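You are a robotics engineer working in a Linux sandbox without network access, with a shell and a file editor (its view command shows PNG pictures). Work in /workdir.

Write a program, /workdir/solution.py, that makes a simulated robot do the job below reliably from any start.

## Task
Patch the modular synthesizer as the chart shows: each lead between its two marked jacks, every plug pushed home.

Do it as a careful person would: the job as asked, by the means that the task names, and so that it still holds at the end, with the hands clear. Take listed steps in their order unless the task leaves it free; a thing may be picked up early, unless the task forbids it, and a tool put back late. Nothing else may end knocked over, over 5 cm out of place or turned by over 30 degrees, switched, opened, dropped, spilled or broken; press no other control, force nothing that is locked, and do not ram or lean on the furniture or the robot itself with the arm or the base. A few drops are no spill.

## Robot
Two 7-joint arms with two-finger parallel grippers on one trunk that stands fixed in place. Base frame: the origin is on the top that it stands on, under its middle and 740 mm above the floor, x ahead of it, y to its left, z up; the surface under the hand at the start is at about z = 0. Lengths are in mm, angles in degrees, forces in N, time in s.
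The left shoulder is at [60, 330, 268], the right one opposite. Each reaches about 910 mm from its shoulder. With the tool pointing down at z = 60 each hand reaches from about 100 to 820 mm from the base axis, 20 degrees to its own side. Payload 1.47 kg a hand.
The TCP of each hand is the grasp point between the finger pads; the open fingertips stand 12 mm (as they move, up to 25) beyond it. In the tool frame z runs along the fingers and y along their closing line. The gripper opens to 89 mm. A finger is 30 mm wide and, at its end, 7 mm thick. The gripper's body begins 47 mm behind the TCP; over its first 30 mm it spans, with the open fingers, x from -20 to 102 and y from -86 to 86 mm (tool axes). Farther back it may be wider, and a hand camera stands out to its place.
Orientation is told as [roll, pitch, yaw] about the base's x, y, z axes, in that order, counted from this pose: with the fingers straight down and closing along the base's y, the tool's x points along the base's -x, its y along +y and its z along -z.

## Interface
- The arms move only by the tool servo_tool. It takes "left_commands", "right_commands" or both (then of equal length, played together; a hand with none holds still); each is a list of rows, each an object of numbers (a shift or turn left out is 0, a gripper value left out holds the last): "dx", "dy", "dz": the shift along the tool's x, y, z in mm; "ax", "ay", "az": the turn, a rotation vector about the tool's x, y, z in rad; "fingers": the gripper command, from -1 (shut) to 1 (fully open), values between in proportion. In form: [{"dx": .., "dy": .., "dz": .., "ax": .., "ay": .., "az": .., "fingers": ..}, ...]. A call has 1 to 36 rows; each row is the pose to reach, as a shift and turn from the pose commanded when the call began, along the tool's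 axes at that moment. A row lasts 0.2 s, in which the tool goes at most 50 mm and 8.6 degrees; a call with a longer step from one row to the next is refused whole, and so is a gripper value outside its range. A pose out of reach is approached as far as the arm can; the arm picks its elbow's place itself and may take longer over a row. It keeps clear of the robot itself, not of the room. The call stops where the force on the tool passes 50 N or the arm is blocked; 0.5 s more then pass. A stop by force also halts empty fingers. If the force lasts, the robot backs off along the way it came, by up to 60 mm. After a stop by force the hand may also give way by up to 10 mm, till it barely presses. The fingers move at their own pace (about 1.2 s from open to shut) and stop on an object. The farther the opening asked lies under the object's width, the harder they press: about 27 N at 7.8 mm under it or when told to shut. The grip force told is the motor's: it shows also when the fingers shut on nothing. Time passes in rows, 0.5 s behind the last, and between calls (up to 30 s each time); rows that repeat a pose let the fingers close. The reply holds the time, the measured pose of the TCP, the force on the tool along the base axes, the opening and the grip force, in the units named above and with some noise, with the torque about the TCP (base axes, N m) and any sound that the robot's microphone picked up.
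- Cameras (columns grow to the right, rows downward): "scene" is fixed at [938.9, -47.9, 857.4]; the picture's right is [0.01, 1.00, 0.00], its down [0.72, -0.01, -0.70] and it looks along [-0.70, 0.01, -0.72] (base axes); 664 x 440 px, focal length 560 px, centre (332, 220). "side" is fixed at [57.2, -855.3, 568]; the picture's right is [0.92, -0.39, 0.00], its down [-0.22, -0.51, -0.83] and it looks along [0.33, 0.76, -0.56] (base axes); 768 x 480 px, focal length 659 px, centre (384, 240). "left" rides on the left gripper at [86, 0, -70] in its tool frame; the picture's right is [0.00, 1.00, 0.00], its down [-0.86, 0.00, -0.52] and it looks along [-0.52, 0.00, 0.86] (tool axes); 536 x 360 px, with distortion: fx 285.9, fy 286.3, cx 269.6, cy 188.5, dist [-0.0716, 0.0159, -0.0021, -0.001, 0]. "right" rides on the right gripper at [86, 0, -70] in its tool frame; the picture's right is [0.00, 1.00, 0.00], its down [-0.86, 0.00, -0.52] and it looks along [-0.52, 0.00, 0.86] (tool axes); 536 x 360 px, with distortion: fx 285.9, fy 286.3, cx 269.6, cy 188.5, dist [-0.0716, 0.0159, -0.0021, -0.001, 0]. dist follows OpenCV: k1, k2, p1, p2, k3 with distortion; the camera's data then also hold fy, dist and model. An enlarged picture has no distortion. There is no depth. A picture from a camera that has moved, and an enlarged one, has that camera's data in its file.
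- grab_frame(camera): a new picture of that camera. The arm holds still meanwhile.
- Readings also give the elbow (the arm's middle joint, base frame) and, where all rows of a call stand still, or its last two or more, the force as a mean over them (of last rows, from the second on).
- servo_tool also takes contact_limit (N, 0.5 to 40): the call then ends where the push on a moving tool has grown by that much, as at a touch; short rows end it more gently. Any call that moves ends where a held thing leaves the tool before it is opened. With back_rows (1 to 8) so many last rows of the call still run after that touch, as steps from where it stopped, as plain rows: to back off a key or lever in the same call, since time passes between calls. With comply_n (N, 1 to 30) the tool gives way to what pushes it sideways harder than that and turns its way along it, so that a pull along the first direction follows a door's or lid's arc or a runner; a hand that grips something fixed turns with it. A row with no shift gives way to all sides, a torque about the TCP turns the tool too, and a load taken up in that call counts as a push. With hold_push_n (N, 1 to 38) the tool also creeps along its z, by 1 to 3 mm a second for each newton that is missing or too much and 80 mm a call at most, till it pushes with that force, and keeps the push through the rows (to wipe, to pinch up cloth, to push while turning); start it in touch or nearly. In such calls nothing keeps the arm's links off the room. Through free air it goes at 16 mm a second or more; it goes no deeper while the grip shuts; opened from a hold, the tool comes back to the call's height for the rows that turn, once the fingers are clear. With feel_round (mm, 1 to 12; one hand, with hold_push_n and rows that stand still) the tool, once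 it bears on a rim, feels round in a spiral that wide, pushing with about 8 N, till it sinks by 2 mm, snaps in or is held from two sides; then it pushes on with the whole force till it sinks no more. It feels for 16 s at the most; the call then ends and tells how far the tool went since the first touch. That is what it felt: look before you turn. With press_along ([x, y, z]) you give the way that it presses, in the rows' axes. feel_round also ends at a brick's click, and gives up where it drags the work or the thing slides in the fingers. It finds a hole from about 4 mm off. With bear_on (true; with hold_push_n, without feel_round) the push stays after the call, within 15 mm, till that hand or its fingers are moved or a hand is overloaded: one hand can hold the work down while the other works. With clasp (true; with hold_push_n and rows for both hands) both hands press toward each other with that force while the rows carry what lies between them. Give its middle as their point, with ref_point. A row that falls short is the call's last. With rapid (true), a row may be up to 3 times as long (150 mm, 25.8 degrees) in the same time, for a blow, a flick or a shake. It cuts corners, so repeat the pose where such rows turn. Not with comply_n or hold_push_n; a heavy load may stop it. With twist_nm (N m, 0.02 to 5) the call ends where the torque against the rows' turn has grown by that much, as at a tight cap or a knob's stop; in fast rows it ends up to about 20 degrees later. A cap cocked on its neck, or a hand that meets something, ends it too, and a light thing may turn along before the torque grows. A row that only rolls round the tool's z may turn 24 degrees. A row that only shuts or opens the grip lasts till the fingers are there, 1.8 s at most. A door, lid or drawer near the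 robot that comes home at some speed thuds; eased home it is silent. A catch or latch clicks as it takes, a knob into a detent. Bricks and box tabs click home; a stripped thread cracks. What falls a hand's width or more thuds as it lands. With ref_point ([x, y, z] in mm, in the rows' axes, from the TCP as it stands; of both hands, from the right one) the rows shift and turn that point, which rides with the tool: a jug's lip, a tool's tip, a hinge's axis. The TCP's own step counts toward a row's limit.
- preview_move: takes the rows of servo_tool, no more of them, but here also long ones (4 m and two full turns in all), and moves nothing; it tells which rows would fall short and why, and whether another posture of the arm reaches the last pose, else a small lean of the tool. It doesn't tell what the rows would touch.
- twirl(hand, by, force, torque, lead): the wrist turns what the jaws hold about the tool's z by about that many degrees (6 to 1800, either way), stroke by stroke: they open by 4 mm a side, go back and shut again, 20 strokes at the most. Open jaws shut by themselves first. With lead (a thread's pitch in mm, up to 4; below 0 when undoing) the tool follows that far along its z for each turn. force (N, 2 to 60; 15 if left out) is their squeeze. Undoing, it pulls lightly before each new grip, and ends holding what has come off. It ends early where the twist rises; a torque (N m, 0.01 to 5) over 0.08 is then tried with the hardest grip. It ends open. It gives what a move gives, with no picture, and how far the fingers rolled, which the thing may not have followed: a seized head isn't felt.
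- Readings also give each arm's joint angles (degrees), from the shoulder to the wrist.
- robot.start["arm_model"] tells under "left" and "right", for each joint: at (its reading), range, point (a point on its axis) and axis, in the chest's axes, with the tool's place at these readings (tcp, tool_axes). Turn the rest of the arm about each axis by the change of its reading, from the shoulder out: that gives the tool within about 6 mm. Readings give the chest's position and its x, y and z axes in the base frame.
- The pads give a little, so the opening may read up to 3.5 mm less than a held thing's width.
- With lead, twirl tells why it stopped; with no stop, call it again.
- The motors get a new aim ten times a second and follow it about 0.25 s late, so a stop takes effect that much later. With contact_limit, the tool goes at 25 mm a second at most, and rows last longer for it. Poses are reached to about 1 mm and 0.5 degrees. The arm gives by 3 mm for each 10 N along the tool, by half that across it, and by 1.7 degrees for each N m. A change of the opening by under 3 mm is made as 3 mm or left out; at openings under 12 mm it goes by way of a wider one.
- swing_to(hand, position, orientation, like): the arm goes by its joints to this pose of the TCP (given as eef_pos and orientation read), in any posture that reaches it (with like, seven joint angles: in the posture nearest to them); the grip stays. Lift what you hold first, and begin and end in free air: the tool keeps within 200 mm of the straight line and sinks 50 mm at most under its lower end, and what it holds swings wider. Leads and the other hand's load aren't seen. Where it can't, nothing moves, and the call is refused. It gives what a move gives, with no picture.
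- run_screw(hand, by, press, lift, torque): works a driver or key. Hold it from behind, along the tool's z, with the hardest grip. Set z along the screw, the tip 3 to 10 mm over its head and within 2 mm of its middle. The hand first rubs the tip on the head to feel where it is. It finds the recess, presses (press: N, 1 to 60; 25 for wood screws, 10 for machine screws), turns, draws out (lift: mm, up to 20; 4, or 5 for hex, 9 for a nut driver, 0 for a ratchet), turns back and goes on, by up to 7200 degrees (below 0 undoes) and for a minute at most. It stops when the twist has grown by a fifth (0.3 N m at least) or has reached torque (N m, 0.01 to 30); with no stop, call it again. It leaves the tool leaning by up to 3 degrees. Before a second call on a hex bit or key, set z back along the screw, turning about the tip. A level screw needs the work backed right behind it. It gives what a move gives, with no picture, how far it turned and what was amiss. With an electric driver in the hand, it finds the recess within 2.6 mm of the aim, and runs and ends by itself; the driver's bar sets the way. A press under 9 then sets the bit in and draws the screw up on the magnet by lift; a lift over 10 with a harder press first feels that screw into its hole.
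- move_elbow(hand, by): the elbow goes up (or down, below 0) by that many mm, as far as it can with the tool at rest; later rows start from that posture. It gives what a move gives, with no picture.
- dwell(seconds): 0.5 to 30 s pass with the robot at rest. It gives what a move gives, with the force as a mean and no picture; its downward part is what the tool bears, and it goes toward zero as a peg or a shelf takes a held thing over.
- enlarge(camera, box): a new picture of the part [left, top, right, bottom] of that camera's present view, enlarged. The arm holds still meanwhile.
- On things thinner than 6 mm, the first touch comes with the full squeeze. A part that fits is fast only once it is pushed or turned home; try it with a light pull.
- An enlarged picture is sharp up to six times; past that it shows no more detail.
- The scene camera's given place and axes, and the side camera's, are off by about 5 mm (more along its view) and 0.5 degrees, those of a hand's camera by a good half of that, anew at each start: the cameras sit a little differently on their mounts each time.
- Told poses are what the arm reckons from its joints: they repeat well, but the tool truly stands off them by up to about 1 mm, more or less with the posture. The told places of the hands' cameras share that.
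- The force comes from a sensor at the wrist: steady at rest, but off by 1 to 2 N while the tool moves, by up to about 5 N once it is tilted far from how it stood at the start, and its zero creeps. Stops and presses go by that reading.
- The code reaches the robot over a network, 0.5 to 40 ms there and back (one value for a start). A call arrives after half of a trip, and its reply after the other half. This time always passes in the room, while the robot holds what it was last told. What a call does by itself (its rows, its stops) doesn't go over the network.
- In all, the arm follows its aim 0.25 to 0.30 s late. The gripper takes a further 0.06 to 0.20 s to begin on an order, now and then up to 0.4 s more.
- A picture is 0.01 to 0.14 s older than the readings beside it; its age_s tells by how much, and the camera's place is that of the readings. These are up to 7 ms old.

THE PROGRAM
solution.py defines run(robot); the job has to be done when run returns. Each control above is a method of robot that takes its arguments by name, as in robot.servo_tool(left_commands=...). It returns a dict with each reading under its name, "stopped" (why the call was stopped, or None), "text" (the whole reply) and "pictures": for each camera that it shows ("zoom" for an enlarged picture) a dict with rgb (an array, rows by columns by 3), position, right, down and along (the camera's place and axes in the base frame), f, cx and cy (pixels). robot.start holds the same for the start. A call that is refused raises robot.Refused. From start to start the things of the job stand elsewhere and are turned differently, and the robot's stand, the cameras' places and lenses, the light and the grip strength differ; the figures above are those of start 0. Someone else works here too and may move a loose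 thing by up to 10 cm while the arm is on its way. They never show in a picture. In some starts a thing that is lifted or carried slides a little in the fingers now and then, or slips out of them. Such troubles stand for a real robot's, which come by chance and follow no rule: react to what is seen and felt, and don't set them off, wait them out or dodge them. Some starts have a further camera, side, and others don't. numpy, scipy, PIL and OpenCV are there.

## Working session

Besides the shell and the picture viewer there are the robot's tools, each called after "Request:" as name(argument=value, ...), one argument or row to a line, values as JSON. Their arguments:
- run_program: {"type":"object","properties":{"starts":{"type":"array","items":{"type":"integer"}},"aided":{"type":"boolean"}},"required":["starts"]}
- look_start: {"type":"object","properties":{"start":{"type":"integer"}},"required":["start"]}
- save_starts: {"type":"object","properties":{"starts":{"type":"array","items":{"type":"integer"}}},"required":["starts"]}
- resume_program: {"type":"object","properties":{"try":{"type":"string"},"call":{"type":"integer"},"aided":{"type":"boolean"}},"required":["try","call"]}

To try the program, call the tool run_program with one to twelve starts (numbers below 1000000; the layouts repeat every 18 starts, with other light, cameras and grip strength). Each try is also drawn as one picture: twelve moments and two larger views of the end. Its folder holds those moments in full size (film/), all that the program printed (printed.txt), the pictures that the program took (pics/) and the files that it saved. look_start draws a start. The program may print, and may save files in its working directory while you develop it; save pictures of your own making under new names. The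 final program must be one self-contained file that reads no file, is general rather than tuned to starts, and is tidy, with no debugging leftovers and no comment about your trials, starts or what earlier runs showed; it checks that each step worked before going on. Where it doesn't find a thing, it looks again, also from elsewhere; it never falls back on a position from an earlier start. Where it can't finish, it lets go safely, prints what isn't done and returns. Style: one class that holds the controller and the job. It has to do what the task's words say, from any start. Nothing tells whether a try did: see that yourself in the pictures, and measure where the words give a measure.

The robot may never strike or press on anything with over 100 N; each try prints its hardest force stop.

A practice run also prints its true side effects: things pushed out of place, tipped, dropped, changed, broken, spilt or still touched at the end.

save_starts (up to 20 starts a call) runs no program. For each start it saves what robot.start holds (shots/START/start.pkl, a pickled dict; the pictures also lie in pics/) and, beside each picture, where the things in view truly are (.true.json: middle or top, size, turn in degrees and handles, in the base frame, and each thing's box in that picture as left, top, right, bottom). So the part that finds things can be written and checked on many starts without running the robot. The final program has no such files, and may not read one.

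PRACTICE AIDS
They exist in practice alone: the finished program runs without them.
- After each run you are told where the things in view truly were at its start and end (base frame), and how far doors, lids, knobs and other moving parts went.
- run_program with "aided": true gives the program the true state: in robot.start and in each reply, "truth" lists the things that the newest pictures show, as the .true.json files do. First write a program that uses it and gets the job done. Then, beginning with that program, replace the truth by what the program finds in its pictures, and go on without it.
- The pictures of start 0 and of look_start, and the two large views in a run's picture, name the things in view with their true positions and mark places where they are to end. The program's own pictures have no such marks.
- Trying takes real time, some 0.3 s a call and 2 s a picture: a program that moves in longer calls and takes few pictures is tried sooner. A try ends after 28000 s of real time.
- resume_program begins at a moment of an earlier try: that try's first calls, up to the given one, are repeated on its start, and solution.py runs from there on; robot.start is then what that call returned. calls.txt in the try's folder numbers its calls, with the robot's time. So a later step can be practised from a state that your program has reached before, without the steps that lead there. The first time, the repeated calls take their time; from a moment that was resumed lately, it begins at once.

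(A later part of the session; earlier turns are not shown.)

```bash
cd /workdir && cat src/20_motion.py src/40_plug.py
```

```text
    # ---------------------------------------------------------------- motion

    def call(self, control, **arguments):
        reply = getattr(self.robot, control)(**arguments)
        if "left_eef_pos" in reply:
            self.state = reply
        self.snapped |= "snap" in reply["text"]
        self.stops += bool(reply.get("stopped"))
        return reply

    def pose(self, hand):
        axes = Rotation.from_euler("xyz", self.state[hand + "_orientation"], degrees=True).as_matrix()
        return np.array(self.state[hand + "_eef_pos"], float), axes @ TOOL_DOWN

    def joints(self, hand):
        return np.radians(self.state[hand + "_joint angles"])

    def width(self, hand):
        return self.state[hand + "_grip_width"]

    def force(self, hand):
        return np.array(self.state[hand + "_wrist_force"], float)

    def grip(self, hand, width):
        """Set the opening; 0 shuts the fingers with full force."""
        self.call("servo_tool", **{hand + "_commands": [{"fingers": float(width / 44.5 - 1)}]})

    def row(self, hand, place, axes):
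        """The servo row that takes the tool from where it was last sent to a pose."""
        origin, frame = self.aim[hand]
        values = np.r_[(place - origin) @ frame, Rotation.from_matrix(frame.T @ axes).as_rotvec()]
        return dict(zip(("dx", "dy", "dz", "ax", "ay", "az"), values.tolist()))

    def possible(self, hand, pose):
        """Whether the robot finds a posture for a pose that keeps clear of its own body."""
        reply = self.call("preview_move", **{hand + "_commands": [self.row(hand, *pose)]})
        return "no clear posture" not in reply["text"]

    def follow(self, hand, poses, limit=None, step=20.0):
        """Move the tool along straight lines through poses.  False if it was stopped or fell short."""
        dense, (last_place, last_axes) = [], self.aim[hand]
        for place, axes in poses:
            spin = Rotation.from_matrix(last_axes.T @ axes).as_rotvec()
            count = int(max(np.linalg.norm(place - last_place) / step, np.linalg.norm(spin) / 0.1)) + 1
            dense += [(last_place + (place - last_place) * part,
                       last_axes @ Rotation.from_rotvec(spin * part).as_matrix())
                      for part in np.arange(1, count + 1) / count]
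            last_place, last_axes = place, axes
        options = {"contact_limit": float(limit)} if limit else {}
        while dense:
            batch, dense = dense[:30], dense[30:]
            rows = [self.row(hand, *pose) for pose in batch]
            reply = self.call("servo_tool", **{hand + "_commands": rows}, **options)
            self.aim[hand] = batch[-1]
            short = np.linalg.norm(self.pose(hand)[0] - batch[-1][0]) - 0.45 * np.linalg.norm(self.force(hand))
            if reply["stopped"] or short > 4:
                self.aim[hand] = self.pose(hand)
                return False
        return True

    def shift(self, hand, offset, limit=None, step=20.0):
        place, axes = self.aim[hand]
        return self.follow(hand, [(place + offset, axes)], limit, step)

    def swing(self, hand, joints, pose):
        """Go by the joints to a posture.  False if that is refused or stopped."""
        orientation = Rotation.from_matrix(pose[1] @ TOOL_DOWN).as_euler("xyz", degrees=True)
        try:
            reply = self.call("swing_to", hand=hand, position=pose[0].tolist(),
                              orientation=orientation.tolist(), like=np.degrees(joints).tolist())
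        except self.robot.Refused:
            return False
        arrived = not reply["stopped"] and np.linalg.norm(self.pose(hand)[0] - pose[0]) < 4
        self.aim[hand] = pose if arrived else self.pose(hand)
        return arrived

    def route(self, hand, start, goal, balls, world):
        """Four postures from start to goal that keep clear of things, or None; two are found by sampling."""
        parts = np.linspace(0, 3, 37)
        blend = np.maximum(0, 1 - np.abs(parts[:, None] - np.arange(4)))
        end_gaps = self.gaps(hand, np.array([start, goal]), balls, world)[0]
        least = np.minimum(0, end_gaps.min(0))
        wanted = np.minimum(25, end_gaps.min(0) + 60 * np.minimum(parts, 3 - parts)[:, None])
        limits = self.arm[hand].limits + np.radians([6, -6])

        def judge(vias):
            knots = np.concatenate([np.tile(start, (len(vias), 1, 1)), vias, np.tile(goal, (len(vias), 1, 1))], 1)
            joints = (blend @ knots).reshape(-1, 7)
            gaps, press = self.gaps(hand, joints, balls, world)
            gaps = gaps.reshape(len(vias), len(parts), -1)
            tcp = self.chain(hand, joints)[0]
            stride = np.linalg.norm(np.diff(tcp.reshape(len(vias), -1, 3), axis=1), axis=2)
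            hit = np.maximum(least - gaps, 0).max((1, 2))
            near = np.maximum(wanted - gaps, 0).max(2)
            if self.held[hand]:
                near = near + self.snag(hand, joints, self.held[hand]).reshape(len(vias), -1)
            trouble = near + 0.5 * press.reshape(len(vias), -1)
            cost = (20 * hit + np.sum((trouble[:, 1:] + trouble[:, :-1]) * (stride + 5), 1) / 100
                    + stride.sum(1) / 40 + 4 * np.linalg.norm(np.diff(knots, axis=1), axis=2).sum(1))
            return cost, hit, trouble.max(1)

        straight = start + (goal - start) * np.array([[1 / 3], [2 / 3]])
        cost, hit, trouble = judge(straight[None])
        if hit[0] == 0 and trouble[0] < 1:
            return np.array([start, *straight, goal])
        ends = self.chain(hand, np.array([start, goal]))[0]
        bends = np.array([[x, 0, z] for x in (0, -80, 80) for z in (0, 60, 130, 220)], float)
        places = np.concatenate([ends[0] + (ends[1] - ends[0]) * np.array([[part], [1 - part]]) + bends[:, None]
                                 for part in (0.1, 1 / 3)])
        vias = self.solve(hand, places.reshape(-1, 3), None, np.tile(straight, (len(places), 1)), False, 8)[0]
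        vias = np.r_[straight[None], vias.reshape(-1, 2, 7)]
        for spread in (0.2, 0.2, 0.15, 0.12, 0.1, 0.07, 0.05, 0.04):
            best = vias[np.argsort(judge(vias)[0])[:4]]
            noise = self.random.normal(0, spread, (28, 2, 7)) * (self.random.random((28, 2, 7)) < 0.4)
            vias = np.clip(np.r_[best, np.tile(best, (7, 1, 1)) + noise], limits[:, 0], limits[:, 1])
        cost, hit, _ = judge(vias)
        return np.array([start, *vias[cost.argmin()], goal]) if hit[cost.argmin()] < 1 else None

    def travel(self, hand, goal, pose, spare=None):
        """Take the hand to a posture; where it may brush a cord it goes slowly and stops at a pull."""
        balls = self.tool_balls(self.width(hand), self.held[hand])
        world = self.obstacles(hand, spare)
        knots = self.route(hand, self.joints(hand), goal, balls, world)
        if knots is None:
            return False
        if np.allclose(np.diff(knots, 2, axis=0), 0):
            knots = knots[[0, -1]]
        for first, last in zip(knots, knots[1:]):
            ends = self.chain(hand, np.array([first, last]))[0]
            pieces = int(max(np.abs(last - first).max() / 2.2, np.linalg.norm(ends[1] - ends[0]) / 250)) + 1
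            for piece in range(pieces):
                joints = first + (last - first) * np.linspace(piece, piece + 1, 13)[:, None] / pieces
                poses = list(zip(*self.chain(hand, joints)[:2]))
                if np.allclose(joints[-1], goal):
                    poses[-1] = pose
                if not self.leg(hand, joints, poses, self.risky(hand, joints, balls, world)):
                    return False
        return True

    def risky(self, hand, joints, balls, world):
        """Whether the hand may brush or pull a cord in one of these postures, or starts where one may loop it."""
        centres, held = self.body(hand, joints[:1], balls)[0][0], self.held[hand]
        tops = self.cloud(self.mouth(jack)[None] + 50 * UP for jack in [*self.seated, *self.proud])
        return (self.gaps(hand, joints, balls, world)[1].max() > 0 or tops.query(centres)[0].min() < CORD / 2 + 20
                or bool(held) and self.snag(hand, joints, held).max() > 10)

    def leg(self, hand, joints, poses, guarded):
        """One piece of a route, by the joints in free air and by guarded rows among cords."""
        if not guarded:
            if self.swing(hand, joints[-1], poses[-1]):
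                return True
            if np.abs(self.joints(hand) - joints[0]).max() > 0.3:
                return False
        for i in (4, 8, 12):
            if not self.follow(hand, poses[i - 3:i + 1], limit=7) and self.state["stopped"]:
                self.follow(hand, [poses[i - 4]], limit=9)
                return False
            astray = np.linalg.norm(self.pose(hand)[0] - poses[i][0]) > 4
            drift = np.abs(self.joints(hand) - joints[i]).max()
            if (astray or drift > 0.35) and not self.swing(hand, joints[i], poses[i]) and (astray or drift > 0.7):
                return False
        return True

    def reach(self, hand, poses):
        """Take the hand to the first of these poses that it can get to."""
        balls = self.tool_balls(self.width(hand), self.held[hand])
        for pose in poses:
            joints = self.postures(hand, [pose])[1]
            if not len(joints):
                continue
            joints = joints[self.gaps(hand, joints, balls, self.obstacles(hand))[0].min(1) > 5]
            cost = self.strain(hand, joints) + 0.5 * np.abs(joints - self.joints(hand)).max(1, initial=0)
            for i in np.argsort(cost)[:2]:
                stops = self.stops
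                if self.travel(hand, joints[i], pose):
                    return True
                if self.stops > stops:
                    self.wriggle(hand)
        return False

    def wriggle(self, hand):
        """Try to slip the empty hand out of a loop of cord: give it slack, roll the hand, draw it back and up.

        The roll turns the gripper's back, on which a cord can hang, toward the latest lead's jacks.
        If it faces them already, and every third time, any roll is tried.
        """
        place, axes = self.aim[hand]
        latest = [jack for jack, colour in self.seated.items() if colour == [*self.seated.values()][-1]]
        pull = self.unit(np.mean([self.mouth(jack) for jack in latest], 0) - place + 50 * UP) if latest else -UP
        roll = np.degrees(np.arctan2(-pull @ axes[:, 1], -pull @ axes[:, 0]))
        self.wriggles += 1
        if abs(roll) < 40 or self.wriggles % 3 == 0:
            roll = self.random.choice([-1, 1]) * self.random.uniform(50, 130)
        spin = self.joints(hand)[6] * self.arm[hand].axes[6] @ self.arm[hand].tool[:, 2]
        roll = np.clip(np.clip(roll, -140, 140), -165 - np.degrees(spin), 165 - np.degrees(spin))
        self.grip(hand, NARROW)
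        self.shift(hand, 20 * pull, limit=5)
        self.follow(hand, [(self.aim[hand][0], axes @ self.turn("z", roll))], limit=7)
        for way in (-60 * axes[:, 2], np.clip(400 - place[2], 0, 110) * UP):
            if not self.shift(hand, way, limit=6) and self.state["stopped"]:
                self.shift(hand, -15 * self.unit(way), limit=6)
        self.grip(hand, OPENING)

    def viewpoint(self, lens, target, spin=0.0):
        """The tool pose with its camera at lens, looking at target; spin turns it about the vertical."""
        along = self.unit(np.asarray(target, float) - lens)
        right = self.unit(np.cross(self.heading(spin), along))
        axes = Rotation.from_matrix(np.c_[right, np.cross(along, right), along] @ LENS_AXES).as_matrix()
        return lens - axes @ LENS, axes


    # ---------------------------------------------------------------- cords and plugs

    def sight(self, view, name, points):
        """Like sample, with nan also where the synthesizer's case is in the way."""
        local, lens = self.to_panel(points), self.to_panel(self.camera(view)[0])
        below = np.minimum(local[..., 2:], 0)
        top = local + (lens - local) * below / (below - max(lens[2], 1))
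        hidden = (local[..., 2] < -3) & (np.abs(top[..., :2]) < CASE).all(-1)
        return np.where(hidden, np.nan, self.sample(view, name, points))

    def blank_chart(self, view):
        """Leave out the part of a view that shows the chart, whose marks have the colours of the leads."""
        frame, shape = self.chart_frame(self.chart), view.rgb.shape[:2]
        lens = (self.camera(view)[0] - self.on_chart(self.chart, [0, CHART_SIZE[1] / 2])) @ frame.T
        rays = self.rays(view, np.indices(shape)[::-1].reshape(2, -1).T) @ frame.T
        spots = lens[:2] - lens[2] * rays[:, :2] / np.maximum(rays[:, 2:], 1e-6)
        for colour in COLOURS:
            self.layer(view, colour)[(np.abs(spots) < CHART_SIZE / 2).all(1).reshape(shape)] = np.nan

    def trace(self, views, colour):
        """Points of a lead, and how thick it is there.

        Each pixel of its colour is followed to the height at which the other views show that colour too.
        """
        heights = np.arange(3.0, 310, 3.5)
        points, thickness = [], []
        shapes = [self.lead_shape(view, colour) for view in views]
        for view, (depth, ridge) in zip(views, shapes):
            view.maps["lead"] = cv2.GaussianBlur(1.0 * (depth > 0), (0, 0), 1.0) + 0 * self.layer(view, colour)
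            view.maps["ridge"] = ridge
        for view, (depth, ridge) in zip(views, shapes):
            rows, columns = np.nonzero((depth > 0) & (ridge > 0.8 * maximum_filter(ridge, 3)))
            if not len(rows):
                continue
            chosen = self.random.permutation(len(rows))[:800]
            rows, columns = rows[chosen], columns[chosen]
            lens, rays = self.camera(view)[0], self.rays(view, np.c_[columns, rows])
            ranges = (heights - lens[2]) / np.minimum(rays[:, 2:], -0.1)
            line = lens + rays[:, None] * ranges[..., None]
            seen = np.array([self.sight(other, "lead", line) for other in views])
            votes = np.nansum(np.minimum(seen * 6, 1.7) - 0.7, 0) + 0.4 * (heights < 12)
            ray, height = np.nonzero(votes > np.maximum(2.35, votes.max(1, keepdims=True) - 0.3))
            centred = np.zeros(votes.shape)
            centred[ray, height] = np.nansum([self.sample(other, "ridge", line[ray, height]) for other in views], 0)
            best, sure = (np.arange(len(rows)), centred.argmax(1)), centred.max(1) > 0
            points += list(line[best][sure])
            thickness += list((depth[rows, columns] * ranges[best] / view.focus[0])[sure])
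        points, thickness = np.reshape(points, (-1, 3)), np.array(thickness)
        on_chart = (points - self.on_chart(self.chart, [0, 0])) @ self.chart_frame(self.chart).T
        keep = (np.abs(on_chart[:, 0]) > CHART_SIZE[0] / 2) | (on_chart[:, 2] < -30)
        keep &= cKDTree(points).query_ball_point(points, 9, return_length=True) > 4
        return points[keep], thickness[keep]

    def lead_shape(self, view, colour):
        """How deep each pixel lies within a slim patch of a colour, and a map that peaks along its middle."""
        tint = np.nan_to_num(self.layer(view, colour))
        ground = cv2.medianBlur((255 * tint).astype(np.uint8), 31) / 255
        tint = cv2.GaussianBlur(tint, (0, 0), 0.7) - 3 * maximum_filter(ground, 9)
        patches, count = label(tint > 0.27, np.ones((3, 3)))
        real = np.bincount(patches.ravel(), np.maximum(tint - 0.3, 0).ravel(), count + 1) > 4
        solid = cv2.morphologyEx((real[patches] & (patches > 0)).astype(np.uint8), cv2.MORPH_CLOSE, np.ones((3, 3)))
        depth = distance_transform_edt(solid)
        return depth, cv2.GaussianBlur(depth + solid * tint, (0, 0), 1.0)

    def plug_score(self, views, colour, middles, axes):
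        """From 0 to 1, how well the views show plugs with these barrel middles and axes."""
        s, radius, across = np.array(PLUG_INSIDE + PLUG_OUTSIDE, float).T[..., None]
        values = []
        for view in views:
            side = self.unit(np.cross(axes, self.camera(view)[0] - middles))[:, None]
            points = (middles[:, None] + (MIDDLE - s) * axes[:, None] + across * side
                      + np.sqrt(np.maximum(radius ** 2 - across ** 2, 0)) * np.cross(side, axes[:, None]))
            values.append(self.sight(view, colour, points))
        count = np.isfinite(values).sum(0)
        mean = np.nansum(values, 0) / np.maximum(count, min(2, len(views)))
        mean[:, len(PLUG_INSIDE):] += 0.2 * (count[:, len(PLUG_INSIDE):] == 0)
        return mean[:, :len(PLUG_INSIDE)].mean(1) - mean[:, len(PLUG_INSIDE):].mean(1)

    def match_plug(self, views, colour, middle, axis, spread, swing, normal=None):
        """The plug that the views show best near a guess, kept in the plane of a normal if one is given."""
        plane = np.eye(3) - (0 if normal is None else np.outer(normal, normal))
        middles, axes = middle[None], axis[None]
        for scale, count in ((1, 2500), (0.4, 600), (0.2, 300), (0.1, 300), (0.05, 300)):
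            parents = self.random.integers(len(middles), size=count)
            noise = scale * self.random.normal(size=(2, count, 3)) @ plane
            middles = np.r_[middles, middles[parents] + spread * noise[0]]
            axes = np.r_[axes, self.unit(axes[parents] + swing * noise[1])]
            score = self.plug_score(views, colour, middles, axes)
            stray = np.linalg.norm(middles - middle, axis=1) / spread + np.linalg.norm(axes - axis, axis=1) / swing
            best = np.argsort(0.01 * stray - score)[:10]
            middles, axes, score = middles[best], axes[best], score[best]
        middle, axis = middles[:5].mean(0), self.unit(axes[:5].mean(0))
        return Record(colour=colour, tip=middle + MIDDLE * axis, axis=axis, score=score[0])

    def find_plugs(self, views, colour, points, thickness):
        """The plugs at the thick places of a traced lead, the clearest first."""
        plugs = []
        points = points[np.argsort(-thickness)[:np.sum(thickness > 5.5)]]
        for _ in range(6):
            if not len(points):
                break
            near = np.linalg.norm((points - points[0]) * [1, 1, 0.4], axis=1) < 18
            middle = np.median(points[near], 0)
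            plug = self.match_plug(views, colour, middle, UP, 4, 50)
            if middle[2] < 25:
                level = np.r_[middle[:2], self.floor(views[0].hand) + RADIUS]
                lying = self.match_plug(views, colour, level, self.heading(180), 5, 50, UP)
                plug = lying if lying.score > plug.score - 0.05 else plug
            if plug.score > 0.6:
                plugs.append(plug)
                near |= self.beside(points, plug) < 14
            points = points[~near]
        plugs.sort(key=lambda plug: -plug.score)
        return [plug for i, plug in enumerate(plugs)
                if all(self.beside(np.array([plug.tip - MIDDLE * plug.axis]), other)[0] > 12 for other in plugs[:i])]

    def beside(self, points, plug):
        """How far points lie from a plug's body, seen from above."""
        ends = (plug.tip - np.array([[COLLAR], [TAIL]]) * plug.axis) * [1, 1, 0]
        return self.rod_distance(points * [1, 1, 0], ends[:1], ends[1:])[:, 0]

    def plug_edges(self, lens, tip, axis):
        """Points on the edges that a plug shows to a lens, and the ways across those edges."""
        s, radius, slope, side, angle = PLUG_EDGES[:, :5].T[..., None]
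        ahead = (lens - tip) @ axis
        offset = lens - tip - ahead * axis
        angle = angle + side * np.arccos(np.clip((radius - slope * (ahead + s)) / np.linalg.norm(offset), -1, 1))
        outward = np.cos(angle) * self.unit(offset) + np.sin(angle) * np.cross(axis, self.unit(offset))
        points = tip - s * axis + radius * outward
        across = self.unit(np.cross(np.where(side, slope * outward - axis, np.cross(axis, outward)), points - lens))
        return points, across * np.sign(np.sum(across * np.where(side, outward, axis), 1, keepdims=True))

    def edge_strength(self, view, colour, points, across, steps):
        """From 0 to 1, how clearly a view shows each of a plug's edges at steps across it."""
        lines, half = points[:, None] + steps[:, None] * across[:, None], 0.5 * across[:, None]
        pixels = np.linalg.norm(self.project(view, points + across) - self.project(view, points), axis=1)
        rise = np.gradient([self.sample(view, name, lines) for name in "RGB"], steps, axis=2) / (pixels[:, None] + 0.1)
        sign = PLUG_EDGES[:, 5:]
        strength = np.where(sign, np.maximum(sign * rise.sum(0) / 3 ** 0.5, 0), np.linalg.norm(rise, axis=0))
        fading = np.clip(2 * (self.sample(view, colour, lines - half) - self.sample(view, colour, lines + half)), 0, 1)
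        strength = np.nan_to_num(strength * np.where(PLUG_EDGES[:, :1] == BARREL, fading, 1))
        return strength / (strength + 0.5)

    def fit_plug(self, view, guess, trust=1.0):
        """A plug fitted from coarse to fine to its edges in an enlarged view; trust keeps it near the guess."""
        lens, steps = self.camera(view)[0], np.arange(-4, 4.01, 0.05)
        pivots = np.linalg.svd(guess.axis[None])[2][1:]
        prior = (trust * np.array([0.1, 0.1, 0.1, 3, 3])) ** 2

        def moved(values):
            axis = self.unit(guess.axis + values[3:] @ pivots)
            return guess.tip + values[:3] + BARREL * (axis - guess.axis), axis

        values = np.zeros(5)
        for blur in (1.0, 0.5, 0.25, 0.12, 0.06):
            points, across = self.plug_edges(lens, *moved(values))
            effect = np.array([np.sum((self.plug_edges(lens, *moved(values + nudge))[0] - points) * across, 1)
                               for nudge in np.eye(5) / 1000]) * 1000
            table = gaussian_filter1d(self.edge_strength(view, guess.colour, points, across, steps), blur / 0.05)
            table /= (table.max(1, keepdims=True) + table.max()) / 2 + 0.02
            spread = np.linalg.cholesky(np.linalg.inv(effect @ effect.T / len(points) / blur ** 2 + np.diag(prior)))
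            changes = np.zeros((1, 5))
            for scale in (1.5, 0.7, 0.3):
                noise = scale * self.random.normal(size=(400, 5)) @ spread.T
                changes = np.r_[changes, self.random.choice(changes, len(noise)) + noise]
                spots = np.broadcast_arrays(np.arange(len(points)), (changes @ effect - steps[0]) / 0.05)
                score = map_coordinates(table, spots, order=1).mean(1)
                best = np.argsort(0.003 * (values + changes) ** 2 @ prior - score)[:12]
                changes, score = changes[best], score[best]
            values = values + changes[:5].mean(0)
        tip, axis = moved(values)
        return Record(colour=guess.colour, tip=tip, axis=axis, score=score[0])

    def recognise(self, view, plug, spread):
        """The plug as an enlarged view shows it, sought from where it is expected and from other leans."""
        middle = plug.tip - MIDDLE * plug.axis
        ray = self.unit(middle - self.camera(view)[0])
        lean = self.unit(ray - (ray @ plug.axis) * plug.axis)
        steady = self.fit_plug(view, plug, 12)
        if steady.score > 0.78:
            return steady
        starts = [self.match_plug([view], plug.colour, middle, self.unit(plug.axis + tilt * lean), spread, 0.2, ray)
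                  for tilt in (0, -0.4, 0.4)]
        free = self.fit_plug(view, max((self.fit_plug(view, start) for start in [plug, *starts]),
                                       key=lambda fit: fit.score))
        return free if free.score > steady.score + (0.08 if free.score < 0.75 else 0.02) else steady

    def survey(self, hand, stations):
        """Look over the hand's side of the table from some stations."""
        views = [self.look(hand) for station in stations if self.visit(hand, station)]
        if len(views) >= 3:
            self.study(views)
        return len(views) >= 3

    def study(self, views):
        """Map the cords and find the plugs that are not home."""
        self.loose = []
        traces = {colour: self.trace(views, colour) for colour in COLOURS}
        for view in views:
            self.blank_chart(view)
        stubs = np.reshape([self.mouth(jack) for jack in [*self.seated, *self.proud]], (-1, 3))
        for colour, (points, thickness) in traces.items():
            self.cords[colour] = points[np.unique(points // 3, axis=0, return_index=True)[1]]
            free = self.rod_distance(points, stubs, stubs + 80 * UP).min(1, initial=99) > 16
            plugs = [Record(colour=colour, tip=self.mouth(jack) + (rise - COLLAR) * UP, axis=-UP, score=1.0)
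                     for jack, rise in self.proud.items() if jack in self.patch[colour]]
            if len(plugs) < len(self.open_jacks(colour)):
                plugs += self.find_plugs(views, colour, points[free], thickness[free])
            self.loose += plugs[:len(self.open_jacks(colour))]

    def colour(self, jack):
        return next(colour for colour, jacks in self.patch.items() if jack in jacks)

    def open_jacks(self, colour):
        return [jack for jack in self.patch[colour] if jack not in self.seated]

    def inspect(self, hand, plug, spread):
        """Look closely at a plug near where it is expected.  Gives it as it is seen, or None."""
        corners = np.r_[np.eye(3), -np.eye(3)] * (5 + spread)
        view = self.look(hand, np.concatenate([plug.tip - s * plug.axis + corners for s in (0, TAIL)]))
        seen = self.recognise(view, plug, spread)
        return seen if seen.score > 0.58 else None

    def rise(self, hand, jack):
        """How far the plug in a jack stands above home, seen from aslant; inf if there is none, nan if unclear.

        The lower edge of its barrel is measured against the front edge of the jack's washer.
        """
        centre, heights = self.on_panel([*JACKS[jack], 0], hand), np.arange(-4, 42, 0.2)
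        view = self.look(hand, centre + 20 * UP + 28 * np.r_[np.eye(3), -np.eye(3)])
        front = self.unit((self.camera(view)[0] - centre) * [1, 1, 0])
        spokes = np.array([front @ self.turn("z", angle) for angle in np.linspace(-30, 30, 7)])
        lifted = centre + heights[:, None, None] * UP
        tint = np.minimum(self.sample(view, self.colour(jack), lifted + RADIUS * spokes), 0.5)
        light = self.sample(view, "light", lifted[heights < 4] + WASHER * spokes)
        if np.isnan(tint).any() or np.isnan(light).any():
            return np.nan
        if tint.mean() < 0.03:
            return np.inf
        barrel, washer = heights[[np.cumsum(0.5 * tint.max() - tint, 0).argmax(0), np.diff(light, axis=0).argmin(0)]]
        rises = barrel - washer - (NUT + BARREL - COLLAR)
        rise = np.median(rises)
        return rise if np.sum(np.abs(rises - rise) < 0.7) >= 5 and rise > -2 else np.nan

    def conclude(self, jack, rises):
        """Note how high the plug in a jack stands.  Two views must agree, unless a seated plug has barely moved."""
        rises = np.sort(np.minimum(rises, COLLAR))
        slight = rises[rises < SLIGHT] if jack in self.seated else []
        trusted = slight if len(slight) else rises[:-1][np.diff(rises) < 2][:1]
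        if not len(trusted):
            return
        self.seated.pop(jack, None)
        self.proud.pop(jack, None)
        rise = np.median(trusted)
        if rise < PROUD:
            self.seated[jack] = self.colour(jack)
        elif rise < COLLAR:
            self.proud[jack] = rise

    def check(self, hand):
        """Look from the side at the marked jacks on the hand's half of the panel, to see which plugs are home."""
        rises = {jack: [] for jacks in self.patch.values() for jack in jacks if SIDE[hand] * JACKS[jack][1] > 0}
        for station in CHECK_STATIONS:
            if rises and self.visit(hand, station):
                rises = {jack: [*seen, self.rise(hand, jack)] for jack, seen in rises.items()}
                rises = {jack: seen for jack, seen in rises.items() if not (jack in self.seated and seen[-1] < FLUSH)}
        for jack, seen in rises.items():
            self.conclude(jack, seen)
```

```bash
cd /workdir && cat dev_tail.py exp_job.py body3.py; cat q1.py hk.py
```

```text
import pickle, time, copy
np.set_printoptions(precision=1, suppress=True, linewidth=250)
def I(v): return '('+' '.join('%.0f'%x for x in np.ravel(v))+')'
def AZ(v): return np.degrees(np.arctan2(v[1],v[0]))%360
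def P(p): return None if p is None else '%s%s az%.0f el%.0f s%.2f'%(p.colour[0],I(p.tip),AZ(p.axis),np.degrees(np.arcsin(p.axis[2])),getattr(p,'score',0))
class Dev(Patcher):
    def __init__(self, robot):
        self.n=0; self.nos=0; self.out=open('trace.txt','w'); self.verbose=None; self.events=[]; self.taking=False
        super().__init__(robot); self.log=[]; self.t0=time.time(); self.tag='cal'; self.last=None; self.arg=None
    def say(self,*a): print('[c%d %.0fs p%d]'%(self.n,self.state['t'],len(self.log)),*a,flush=True,file=self.out)
    def note(self,*a): self.say('!!',*a); self.events.append(' '.join(map(str,a))+'@%d'%self.n)
    def call(self, control, **a):
        self.n+=1
        try: r=super().call(control, **a)
        except self.robot.Refused as e:
            self.say('  REFUSED',control,str(e)[:200]); raise
        if r.get('stopped'):
            h=a.get('hand') or ('left' if 'left_commands' in a else 'right')
            if 'as much as was asked' in r['stopped']: self.say('  touch',sys._getframe(2).f_code.co_name,sys._getframe(3).f_code.co_name,I(self.pose(h)[0]),I(self.force(h)))
            else: self.note('STOP',control,r['stopped'][:120])
        known=('t:','left','right','chest','head','stop')
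        extra=[l for l in r['text'].split('\n') if l and not l.startswith(known) and control not in('grab_frame','enlarge','preview_move')]
        if extra:
            if self.verbose is not None: self.verbose.append(str(extra))
            else: self.say('  text',extra)
        return r
    def look(self, hand, points=None):
        v=super().look(hand, points)
        d=dict(vars(v)); d['maps']={}; d['rgb']=cv2.imencode('.png',v.rgb)[1]
        self.log.append(dict(view=d,tag=self.tag,t=self.state['t'],pose=self.pose(hand),truth=self.state.get('truth'),held=copy.deepcopy(self.held[hand]),seated=dict(self.seated),n=self.n,arg=copy.deepcopy(self.arg),joints={h:self.joints(h) for h in HANDS}))
        return v
    def snap(self):
        cam='side' if 'side' in self.robot.start['pictures'] else 'scene'
        self.call('grab_frame',camera=cam)
    def calibrate(self,h):
        r=super().calibrate(h); self.say('cal',h,r,self.mount[h]*[1,1,1,57,57,57],self.panel.get(h),self.chart)
        if not r: self.note('calibration failed',h)
        return r
    def survey(self,hand,st):
        self.tag='survey'; r=super().survey(hand,st); self.say('SURVEY',hand,'; '.join(P(p) for p in self.loose)); self.dump(); return r
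    def plan(self,hand):
        self.nos=0; t=time.time(); g=super().plan(hand)
        self.say('PLAN',g and '%s -> %s slant %d behind %d side %s J%s cost %.1f'%(P(g.plug),g.jack,g.slant,g.held.behind,g.side,I(np.degrees(g.joints)),g.cost),'nos',self.nos,'%.0fs'%(time.time()-t)); return g
    def approach(self,hand,g):
        r=super().approach(hand,g)
        if not r: self.note('approach failed',P(g.plug))
        return r
    def inspect(self,hand,plug,*a):
        self.tag='inspect'; self.arg=(plug,a); r=super().inspect(hand,plug,*a); self.tag='zoom'; self.last=r
        if self.held[hand] is None or r is None: self.say(' inspect',P(r))
        return r
    def measure(self,hand):
        r=super().measure(hand); h=self.held[hand]; self.say(' measure',r,h.tip,'slant %.1f'%np.degrees(np.arctan2(h.axis[0],h.axis[2])),'s%.2f'%(self.last.score if self.last else 0),'w',self.width(hand),'F',I(self.force(hand)))
        if not r: self.note('lost w%.0f'%self.width(hand))
        elif not self.last and not h.behind: self.note('unseen')
        return r
    def take(self,hand,g):
        self.w=None; self.taking=True; r=super().take(hand,g); self.taking=False
        if not r: self.note('take failed',P(g.plug),'beh',g.held.behind,'w',self.w)
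        return r
    def carry(self,hand,f):
        r=super().carry(hand,f); self.say('CARRY',r and '%.0f'%AZ(getattr(r,'side',UP)),I(np.degrees(self.joints(hand))),'snag %.0f'%self.snag(hand,self.joints(hand)[None],self.held[hand])[0]); self.snap()
        if not r: self.note('carry failed')
        return r
    def lay_down(self,hand):
        self.note('lay',self.held[hand].colour,self.held[hand].behind); super().lay_down(hand); self.snap()
    def enter(self,hand,jack,way):
        self.arg=jack
        n=self.n; r=super().enter(hand,jack,way); k=(self.n-n+2-2*way.path.any())//4; self.say('ENTER',jack,r,'tries',k,'side %.0f'%AZ(way.side),I(way.path[:,:2]),'cost %.1f'%way.cost)
        if not r: self.note('enter failed',jack)
        elif k>1: self.events.append('e%d'%k)
        return r
    def bottom(self,hand,zero):
        self.verbose=[]; self.depth(hand,self.jack); f=self.shift
        def sh(*a,**k): r=f(*a,**k); self.depth(hand,self.jack); return r
        self.shift=sh; super().bottom(hand,zero); del self.shift; v,self.verbose=self.verbose,None; self.say('BOTTOM',*v)
    def press(self,hand,jack,*a):
        self.jack=jack; return super().press(hand,jack,*a)
    def grip(self,hand,w):
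        if self.taking and w and self.held[hand]: self.w=self.width(hand); self.tag='takefail'; self.look(hand); self.taking=False
        super().grip(hand,w)

    def depth(self,hand,jack):
        r=super().depth(hand,jack)
        if self.verbose is not None: self.verbose.append('%.1f/%.0f'%(r,self.force(hand)[2]))
        return r
    def slide(self,hand,jack,zero,goal,force):
        self.verbose=[]; r=super().slide(hand,jack,zero,goal,force); v,self.verbose=self.verbose,None; self.say('SLIDE',goal,'blocked' if r else '','snap' if self.snapped else '',*v[1:])
        if goal>COLLAR and not self.snapped: self.note('blocked' if r else 'slip',jack,force)
        return r
    def wriggle(self,hand):
        self.note('wriggle'); self.snap(); super().wriggle(hand)
    def possible(self,hand,pose):
        r=super().possible(hand,pose); self.nos+=not r; return r
    def rise(self,hand,jack):
        r=super().rise(hand,jack); self.rises.append('%s %.1f'%(jack,r)); return r
    def leave(self,hand,jack,*a):
        self.rises=[]; self.tag='seat'; self.arg=jack; r=super().leave(hand,jack,*a); self.say('SEAT',r,self.rises); self.snap()
        if not r: self.note('seat failed',self.rises)
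        return r
    def check(self,hand):
        self.rises=[]; self.tag='check'; n=set(self.seated); super().check(hand); self.say('CHECK',hand,list(dict.fromkeys(self.rises)))
        if n-set(self.seated): self.note('unseated',n-set(self.seated))
    def travel(self,hand,goal,pose,*a,**k):
        n=self.n; r=super().travel(hand,goal,pose,*a,**k)
        if not r: self.say('  travel failed' if self.n>n else '  no route',I(pose[0]),I(np.degrees(goal)),'at',I(self.pose(hand)[0]),I(np.degrees(self.joints(hand))))
        return r
    def dump(self):
        pickle.dump(dict(log=self.log,mount=self.mount,panel=self.panel,chart=self.chart,patch=self.patch,seated=self.seated,grey=self.grey),open('log.pkl','wb'))
import sys
def run(robot):
    d=Dev(robot)
    try: d.job()
    finally: d.dump(); print(len(d.seated),'; '.join(d.events))
def body(d,hand,S):
    d.held[hand]=None
    d.cords['yellow']=d.arch(d.mouth('FILTER OUT')+30*UP,d.mouth('AMP IN')+90*UP)
    d.visit(hand,TABLE_STATIONS[0]); d.snap(); print(d.pose(hand)[0])
from off import *
ims=[]
for a in sys.argv[2:]:
    run,i=a.split(':'); d,L=load(run)
    for k in i.split(','):
        e=L[int(k)]; im=e['view'].rgb.copy(); cv2.putText(im,f'{run}:{k} {e["tag"]}',(5,20),0,0.6,(255,255,255),2); ims.append(im)
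mont(ims,int(sys.argv[1]),w=536,h=358)
import sys,glob,re,cv2,os,numpy as np
ims=[]
for run in sys.argv[1:]:
    T=open(f'runs/{run}/trace.txt').read().split('\n')
    F=sorted(glob.glob(f'runs/{run}/pics/*_side.png') or glob.glob(f'runs/{run}/pics/*_scene.png'),key=lambda f:int(os.path.basename(f).split('_')[0]))[1:]
    ev=[l for l in T if re.search(r'CARRY|!! lay|SEAT|!! wriggle',l)]
    # a lay's picture comes after its CARRY
    order=[];pend=None
    for l in ev:
        if '!! lay' in l:
            if pend: order.append(pend)
            pend=l; continue
        if pend and 'CARRY' not in l: order.append(pend); pend=None
        order.append(l)
        if pend: order.append(pend); pend=None
    k=next(i for i,l in enumerate(order) if 'wriggle' in l)
    print(run,len(F),len(order)); print('  ',[l[:110] for l in order[k-2:k+1]])
    for i in (k-2,k-1,k):
        im=cv2.imread(F[i]); h,w=im.shape[:2]; im=im[int(h*.08):int(h*.85),int(w*.15):int(w*.85)]
        im=cv2.resize(im,(560,385),interpolation=cv2.INTER_CUBIC); im=(255*(im/255.)**0.65).astype(np.uint8); cv2.putText(im,run[-4:]+' '+order[i].split('] ')[1][:22],(5,20),0,0.6,(255,255,255),2); ims.append(im)
cv2.imwrite('v/a.png',np.vstack([np.hstack(ims[i:i+3]) for i in range(0,len(ims),3)]))
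```

```bash
cd /workdir && for r in 029_start2018:751 029_start2030:921 029_start2022:446; do n=${r%:*}; c=${r#*:}; echo == $n; awk -v c=$c '{match($0,/^\[c[0-9]+/); k=substr($0,3,RLENGTH-2)+0; if (k>c-40 && k<c+25) print}' runs/$n/trace.txt | cut -c1-220; grep -E "^ *($((c-2))|$((c-1))|$c|$((c+1))|$((c+2)))[ :.]" runs/$n/calls.txt | cut -c1-200; done
```

```text
== 029_start2018
[c714 1055s p147]  inspect y(365 -394 8) az320 el-0 s0.81
[c717 1058s p148]  inspect y(366 -395 7) az320 el-0 s0.82
[c718 1060s p148]   touch lower take (321 -352 31) (1 0 1)
[c722 1066s p149]  measure True [43.2 -1.1 49.7] slant 62.6 s0.74 w 15.6 F (1 0 0)
[c734 1091s p150]  measure True [43.5  0.8 49.6] slant 62.2 s0.82 w 15.6 F (2 -1 -2)
[c734 1091s p150] CARRY 192 (91 -26 3 170 -78 63 -40) snag 0
[c737 1096s p151]  measure True [43.7  0.6 50. ] slant 62.2 s0.82 w 15.6 F (2 -1 -2)
[c739 1101s p151] ENTER FILTER OUT True tries 1 side 192 (-44 -9 29 6) cost 10.5
[c746 1106s p151] SLIDE 33.0  snap 8.6/-2 11.4/2 14.7/1 17.5/2 19.4/8 22.6/7 26.4/7 ['heard: snap'] 29.2/10
[c750 1110s p151] BOTTOM 29.2/10 29.3/12 29.3/18 29.3/20 29.3/24
[c755 1116s p152] SEAT True ['FILTER OUT -0.1']
[c758 1127s p152]   touch leg travel (268 -242 166) (2 1 -0)
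[c759 1130s p152]   travel failed (340 -468 383) (-36 -14 -10 109 24 110 -131) at (266 -166 158) (81 -33 -0 170 -58 72 -36)
[c759 1130s p152] !! wriggle
[c764 1140s p152]   touch shift wriggle (262 -149 153) (4 1 -3)
[c765 1141s p152]   touch shift wriggle (271 -151 148) (-0 1 1)
[c766 1143s p152]   touch shift wriggle (272 -151 162) (4 1 -5)
[c769 1148s p152]   touch leg travel (270 -163 158) (5 2 -3)
[c770 1149s p152]   travel failed (340 -468 383) (-162 -70 49 97 49 160 164) at (270 -152 149) (89 -27 -8 167 -62 73 -160)
[c770 1149s p152] !! wriggle
[c775 1154s p152]   touch shift wriggle (258 -131 149) (4 -0 -3)
749 1108.7 s servo_tool
750 1109.5 s servo_tool
751 1110.2 s servo_tool
752 1111.8 s servo_tool
753 1113.7 s servo_tool
== 029_start2030
[c890 1359s p173]  inspect y(400 -354 7) az325 el-1 s0.78
[c893 1363s p174]  inspect y(400 -354 7) az325 el-1 s0.80
[c895 1365s p175]  inspect y(400 -354 7) az325 el-1 s0.78
[c898 1369s p176]  measure True [44.3  0.3 49.2] slant 61.7 s0.74 w 15.4 F (-1 -1 0)
[c909 1392s p177]  measure True [45.2  0.5 48.8] slant 61.8 s0.82 w 15.7 F (-1 -1 -0)
[c909 1392s p177] CARRY 192 (106 -25 -11 168 -80 68 -40) snag 0
[c912 1397s p177] ENTER FILTER OUT True tries 1 side 192 (-0 -0 0 0) cost 1.5
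[c921 1404s p177] SLIDE 33.0  snap 9.5/0 11.9/3 15.1/4 18.4/4 20.3/9 23.2/11 25.7/12 27.3/21 29.0/22 ['heard: snap'] 29.8/26
[c921 1404s p177] BOTTOM 29.8/26
[c928 1412s p179] SEAT True ['FILTER OUT 1.5', 'FILTER OUT nan']
[c932 1421s p179]   touch leg travel (206 -161 244) (1 2 -6)
[c933 1422s p179]   travel failed (340 -468 383) (-36 -14 -10 109 24 110 -131) at (203 -158 245) (114 -41 -1 166 -51 102 -52)
[c933 1422s p179] !! wriggle
[c938 1432s p179]   touch shift wriggle (180 -146 239) (1 -0 -3)
[c940 1434s p179]   touch shift wriggle (195 -149 243) (1 -0 -3)
[c943 1440s p179]   touch leg travel (192 -172 230) (0 1 -3)
[c944 1442s p179]   travel failed (340 -468 383) (-162 -70 49 97 49 160 164) at (194 -149 229) (128 -36 -13 164 -53 105 -156)
[c944 1442s p179] !! wriggle
919 1403.5 s servo_tool
920 1404.2 s servo_tool
921 1405.0 s servo_tool
922 1406.0 s servo_tool
923 1407.9 s servo_tool
== 029_start2022
[c409 644s p84]  inspect r(197 273 6) az149 el-2 s0.85
[c411 647s p85]  inspect r(196 273 7) az149 el-1 s0.83
[c414 651s p86]  measure True [40.  -0.7 56.2] slant 55.0 s0.80 w 15.7 F (0 -0 0)
[c429 677s p87]  measure True [40.6 -0.6 55.7] slant 55.4 s0.85 w 15.7 F (1 -0 0)
[c429 677s p87] CARRY 228 (64 12 19 123 -41 90 -32) snag 0
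[c432 681s p88]  measure True [41.  -0.6 55.8] slant 55.3 s0.76 w 15.7 F (1 -0 0)
[c434 685s p88] ENTER FILTER IN True tries 1 side 228 (30 33 -0 -0) cost 6.8
[c442 692s p88] SLIDE 33.0  snap 9.6/1 11.6/4 14.4/6 17.3/8 18.9/14 20.3/18 23.6/16 27.0/16 ['heard: snap'] 30.3/16
[c445 694s p88] BOTTOM 30.3/16 30.3/20 30.3/25 30.4/27
[c452 700s p89] SEAT True ['FILTER IN nan']
[c455 702s p89]   REFUSED swing_to it found no way there; nothing moved
[c455 702s p89]   travel failed (246 53 391) (40 -23 -3 116 25 96 -100) at (224 -17 105) (68 25 20 116 -41 90 -24)
[c457 704s p89]   REFUSED swing_to it found no way there; nothing moved
[c457 704s p89]   travel failed (276 54 388) (35 -15 -3 110 28 101 -104) at (223 -17 105) (68 25 20 116 -41 90 -24)
[c459 706s p89]   REFUSED swing_to it found no way there; nothing moved
[c459 706s p89]   travel failed (215 53 394) (46 -31 -2 121 22 92 -96) at (223 -17 105) (68 25 20 116 -41 90 -24)
[c461 709s p89] !! STOP swing_to stopped (left hand): the force on the tool passed its limit at 59 N (the readings are from after the stop); the commande
[c461 709s p89]   travel failed (245 53 440) (40 -21 -3 106 26 103 -98) at (209 -3 130) (59 18 26 117 -33 89 -30)
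[c461 709s p89] !! wriggle
[c464 712s p89]   touch shift wriggle (216 1 125) (-0 -4 3)
444 693.1 s servo_tool
445 693.8 s servo_tool
446 694.6 s servo_tool
447 696.2 s servo_tool
448 697.7 s servo_tool
```

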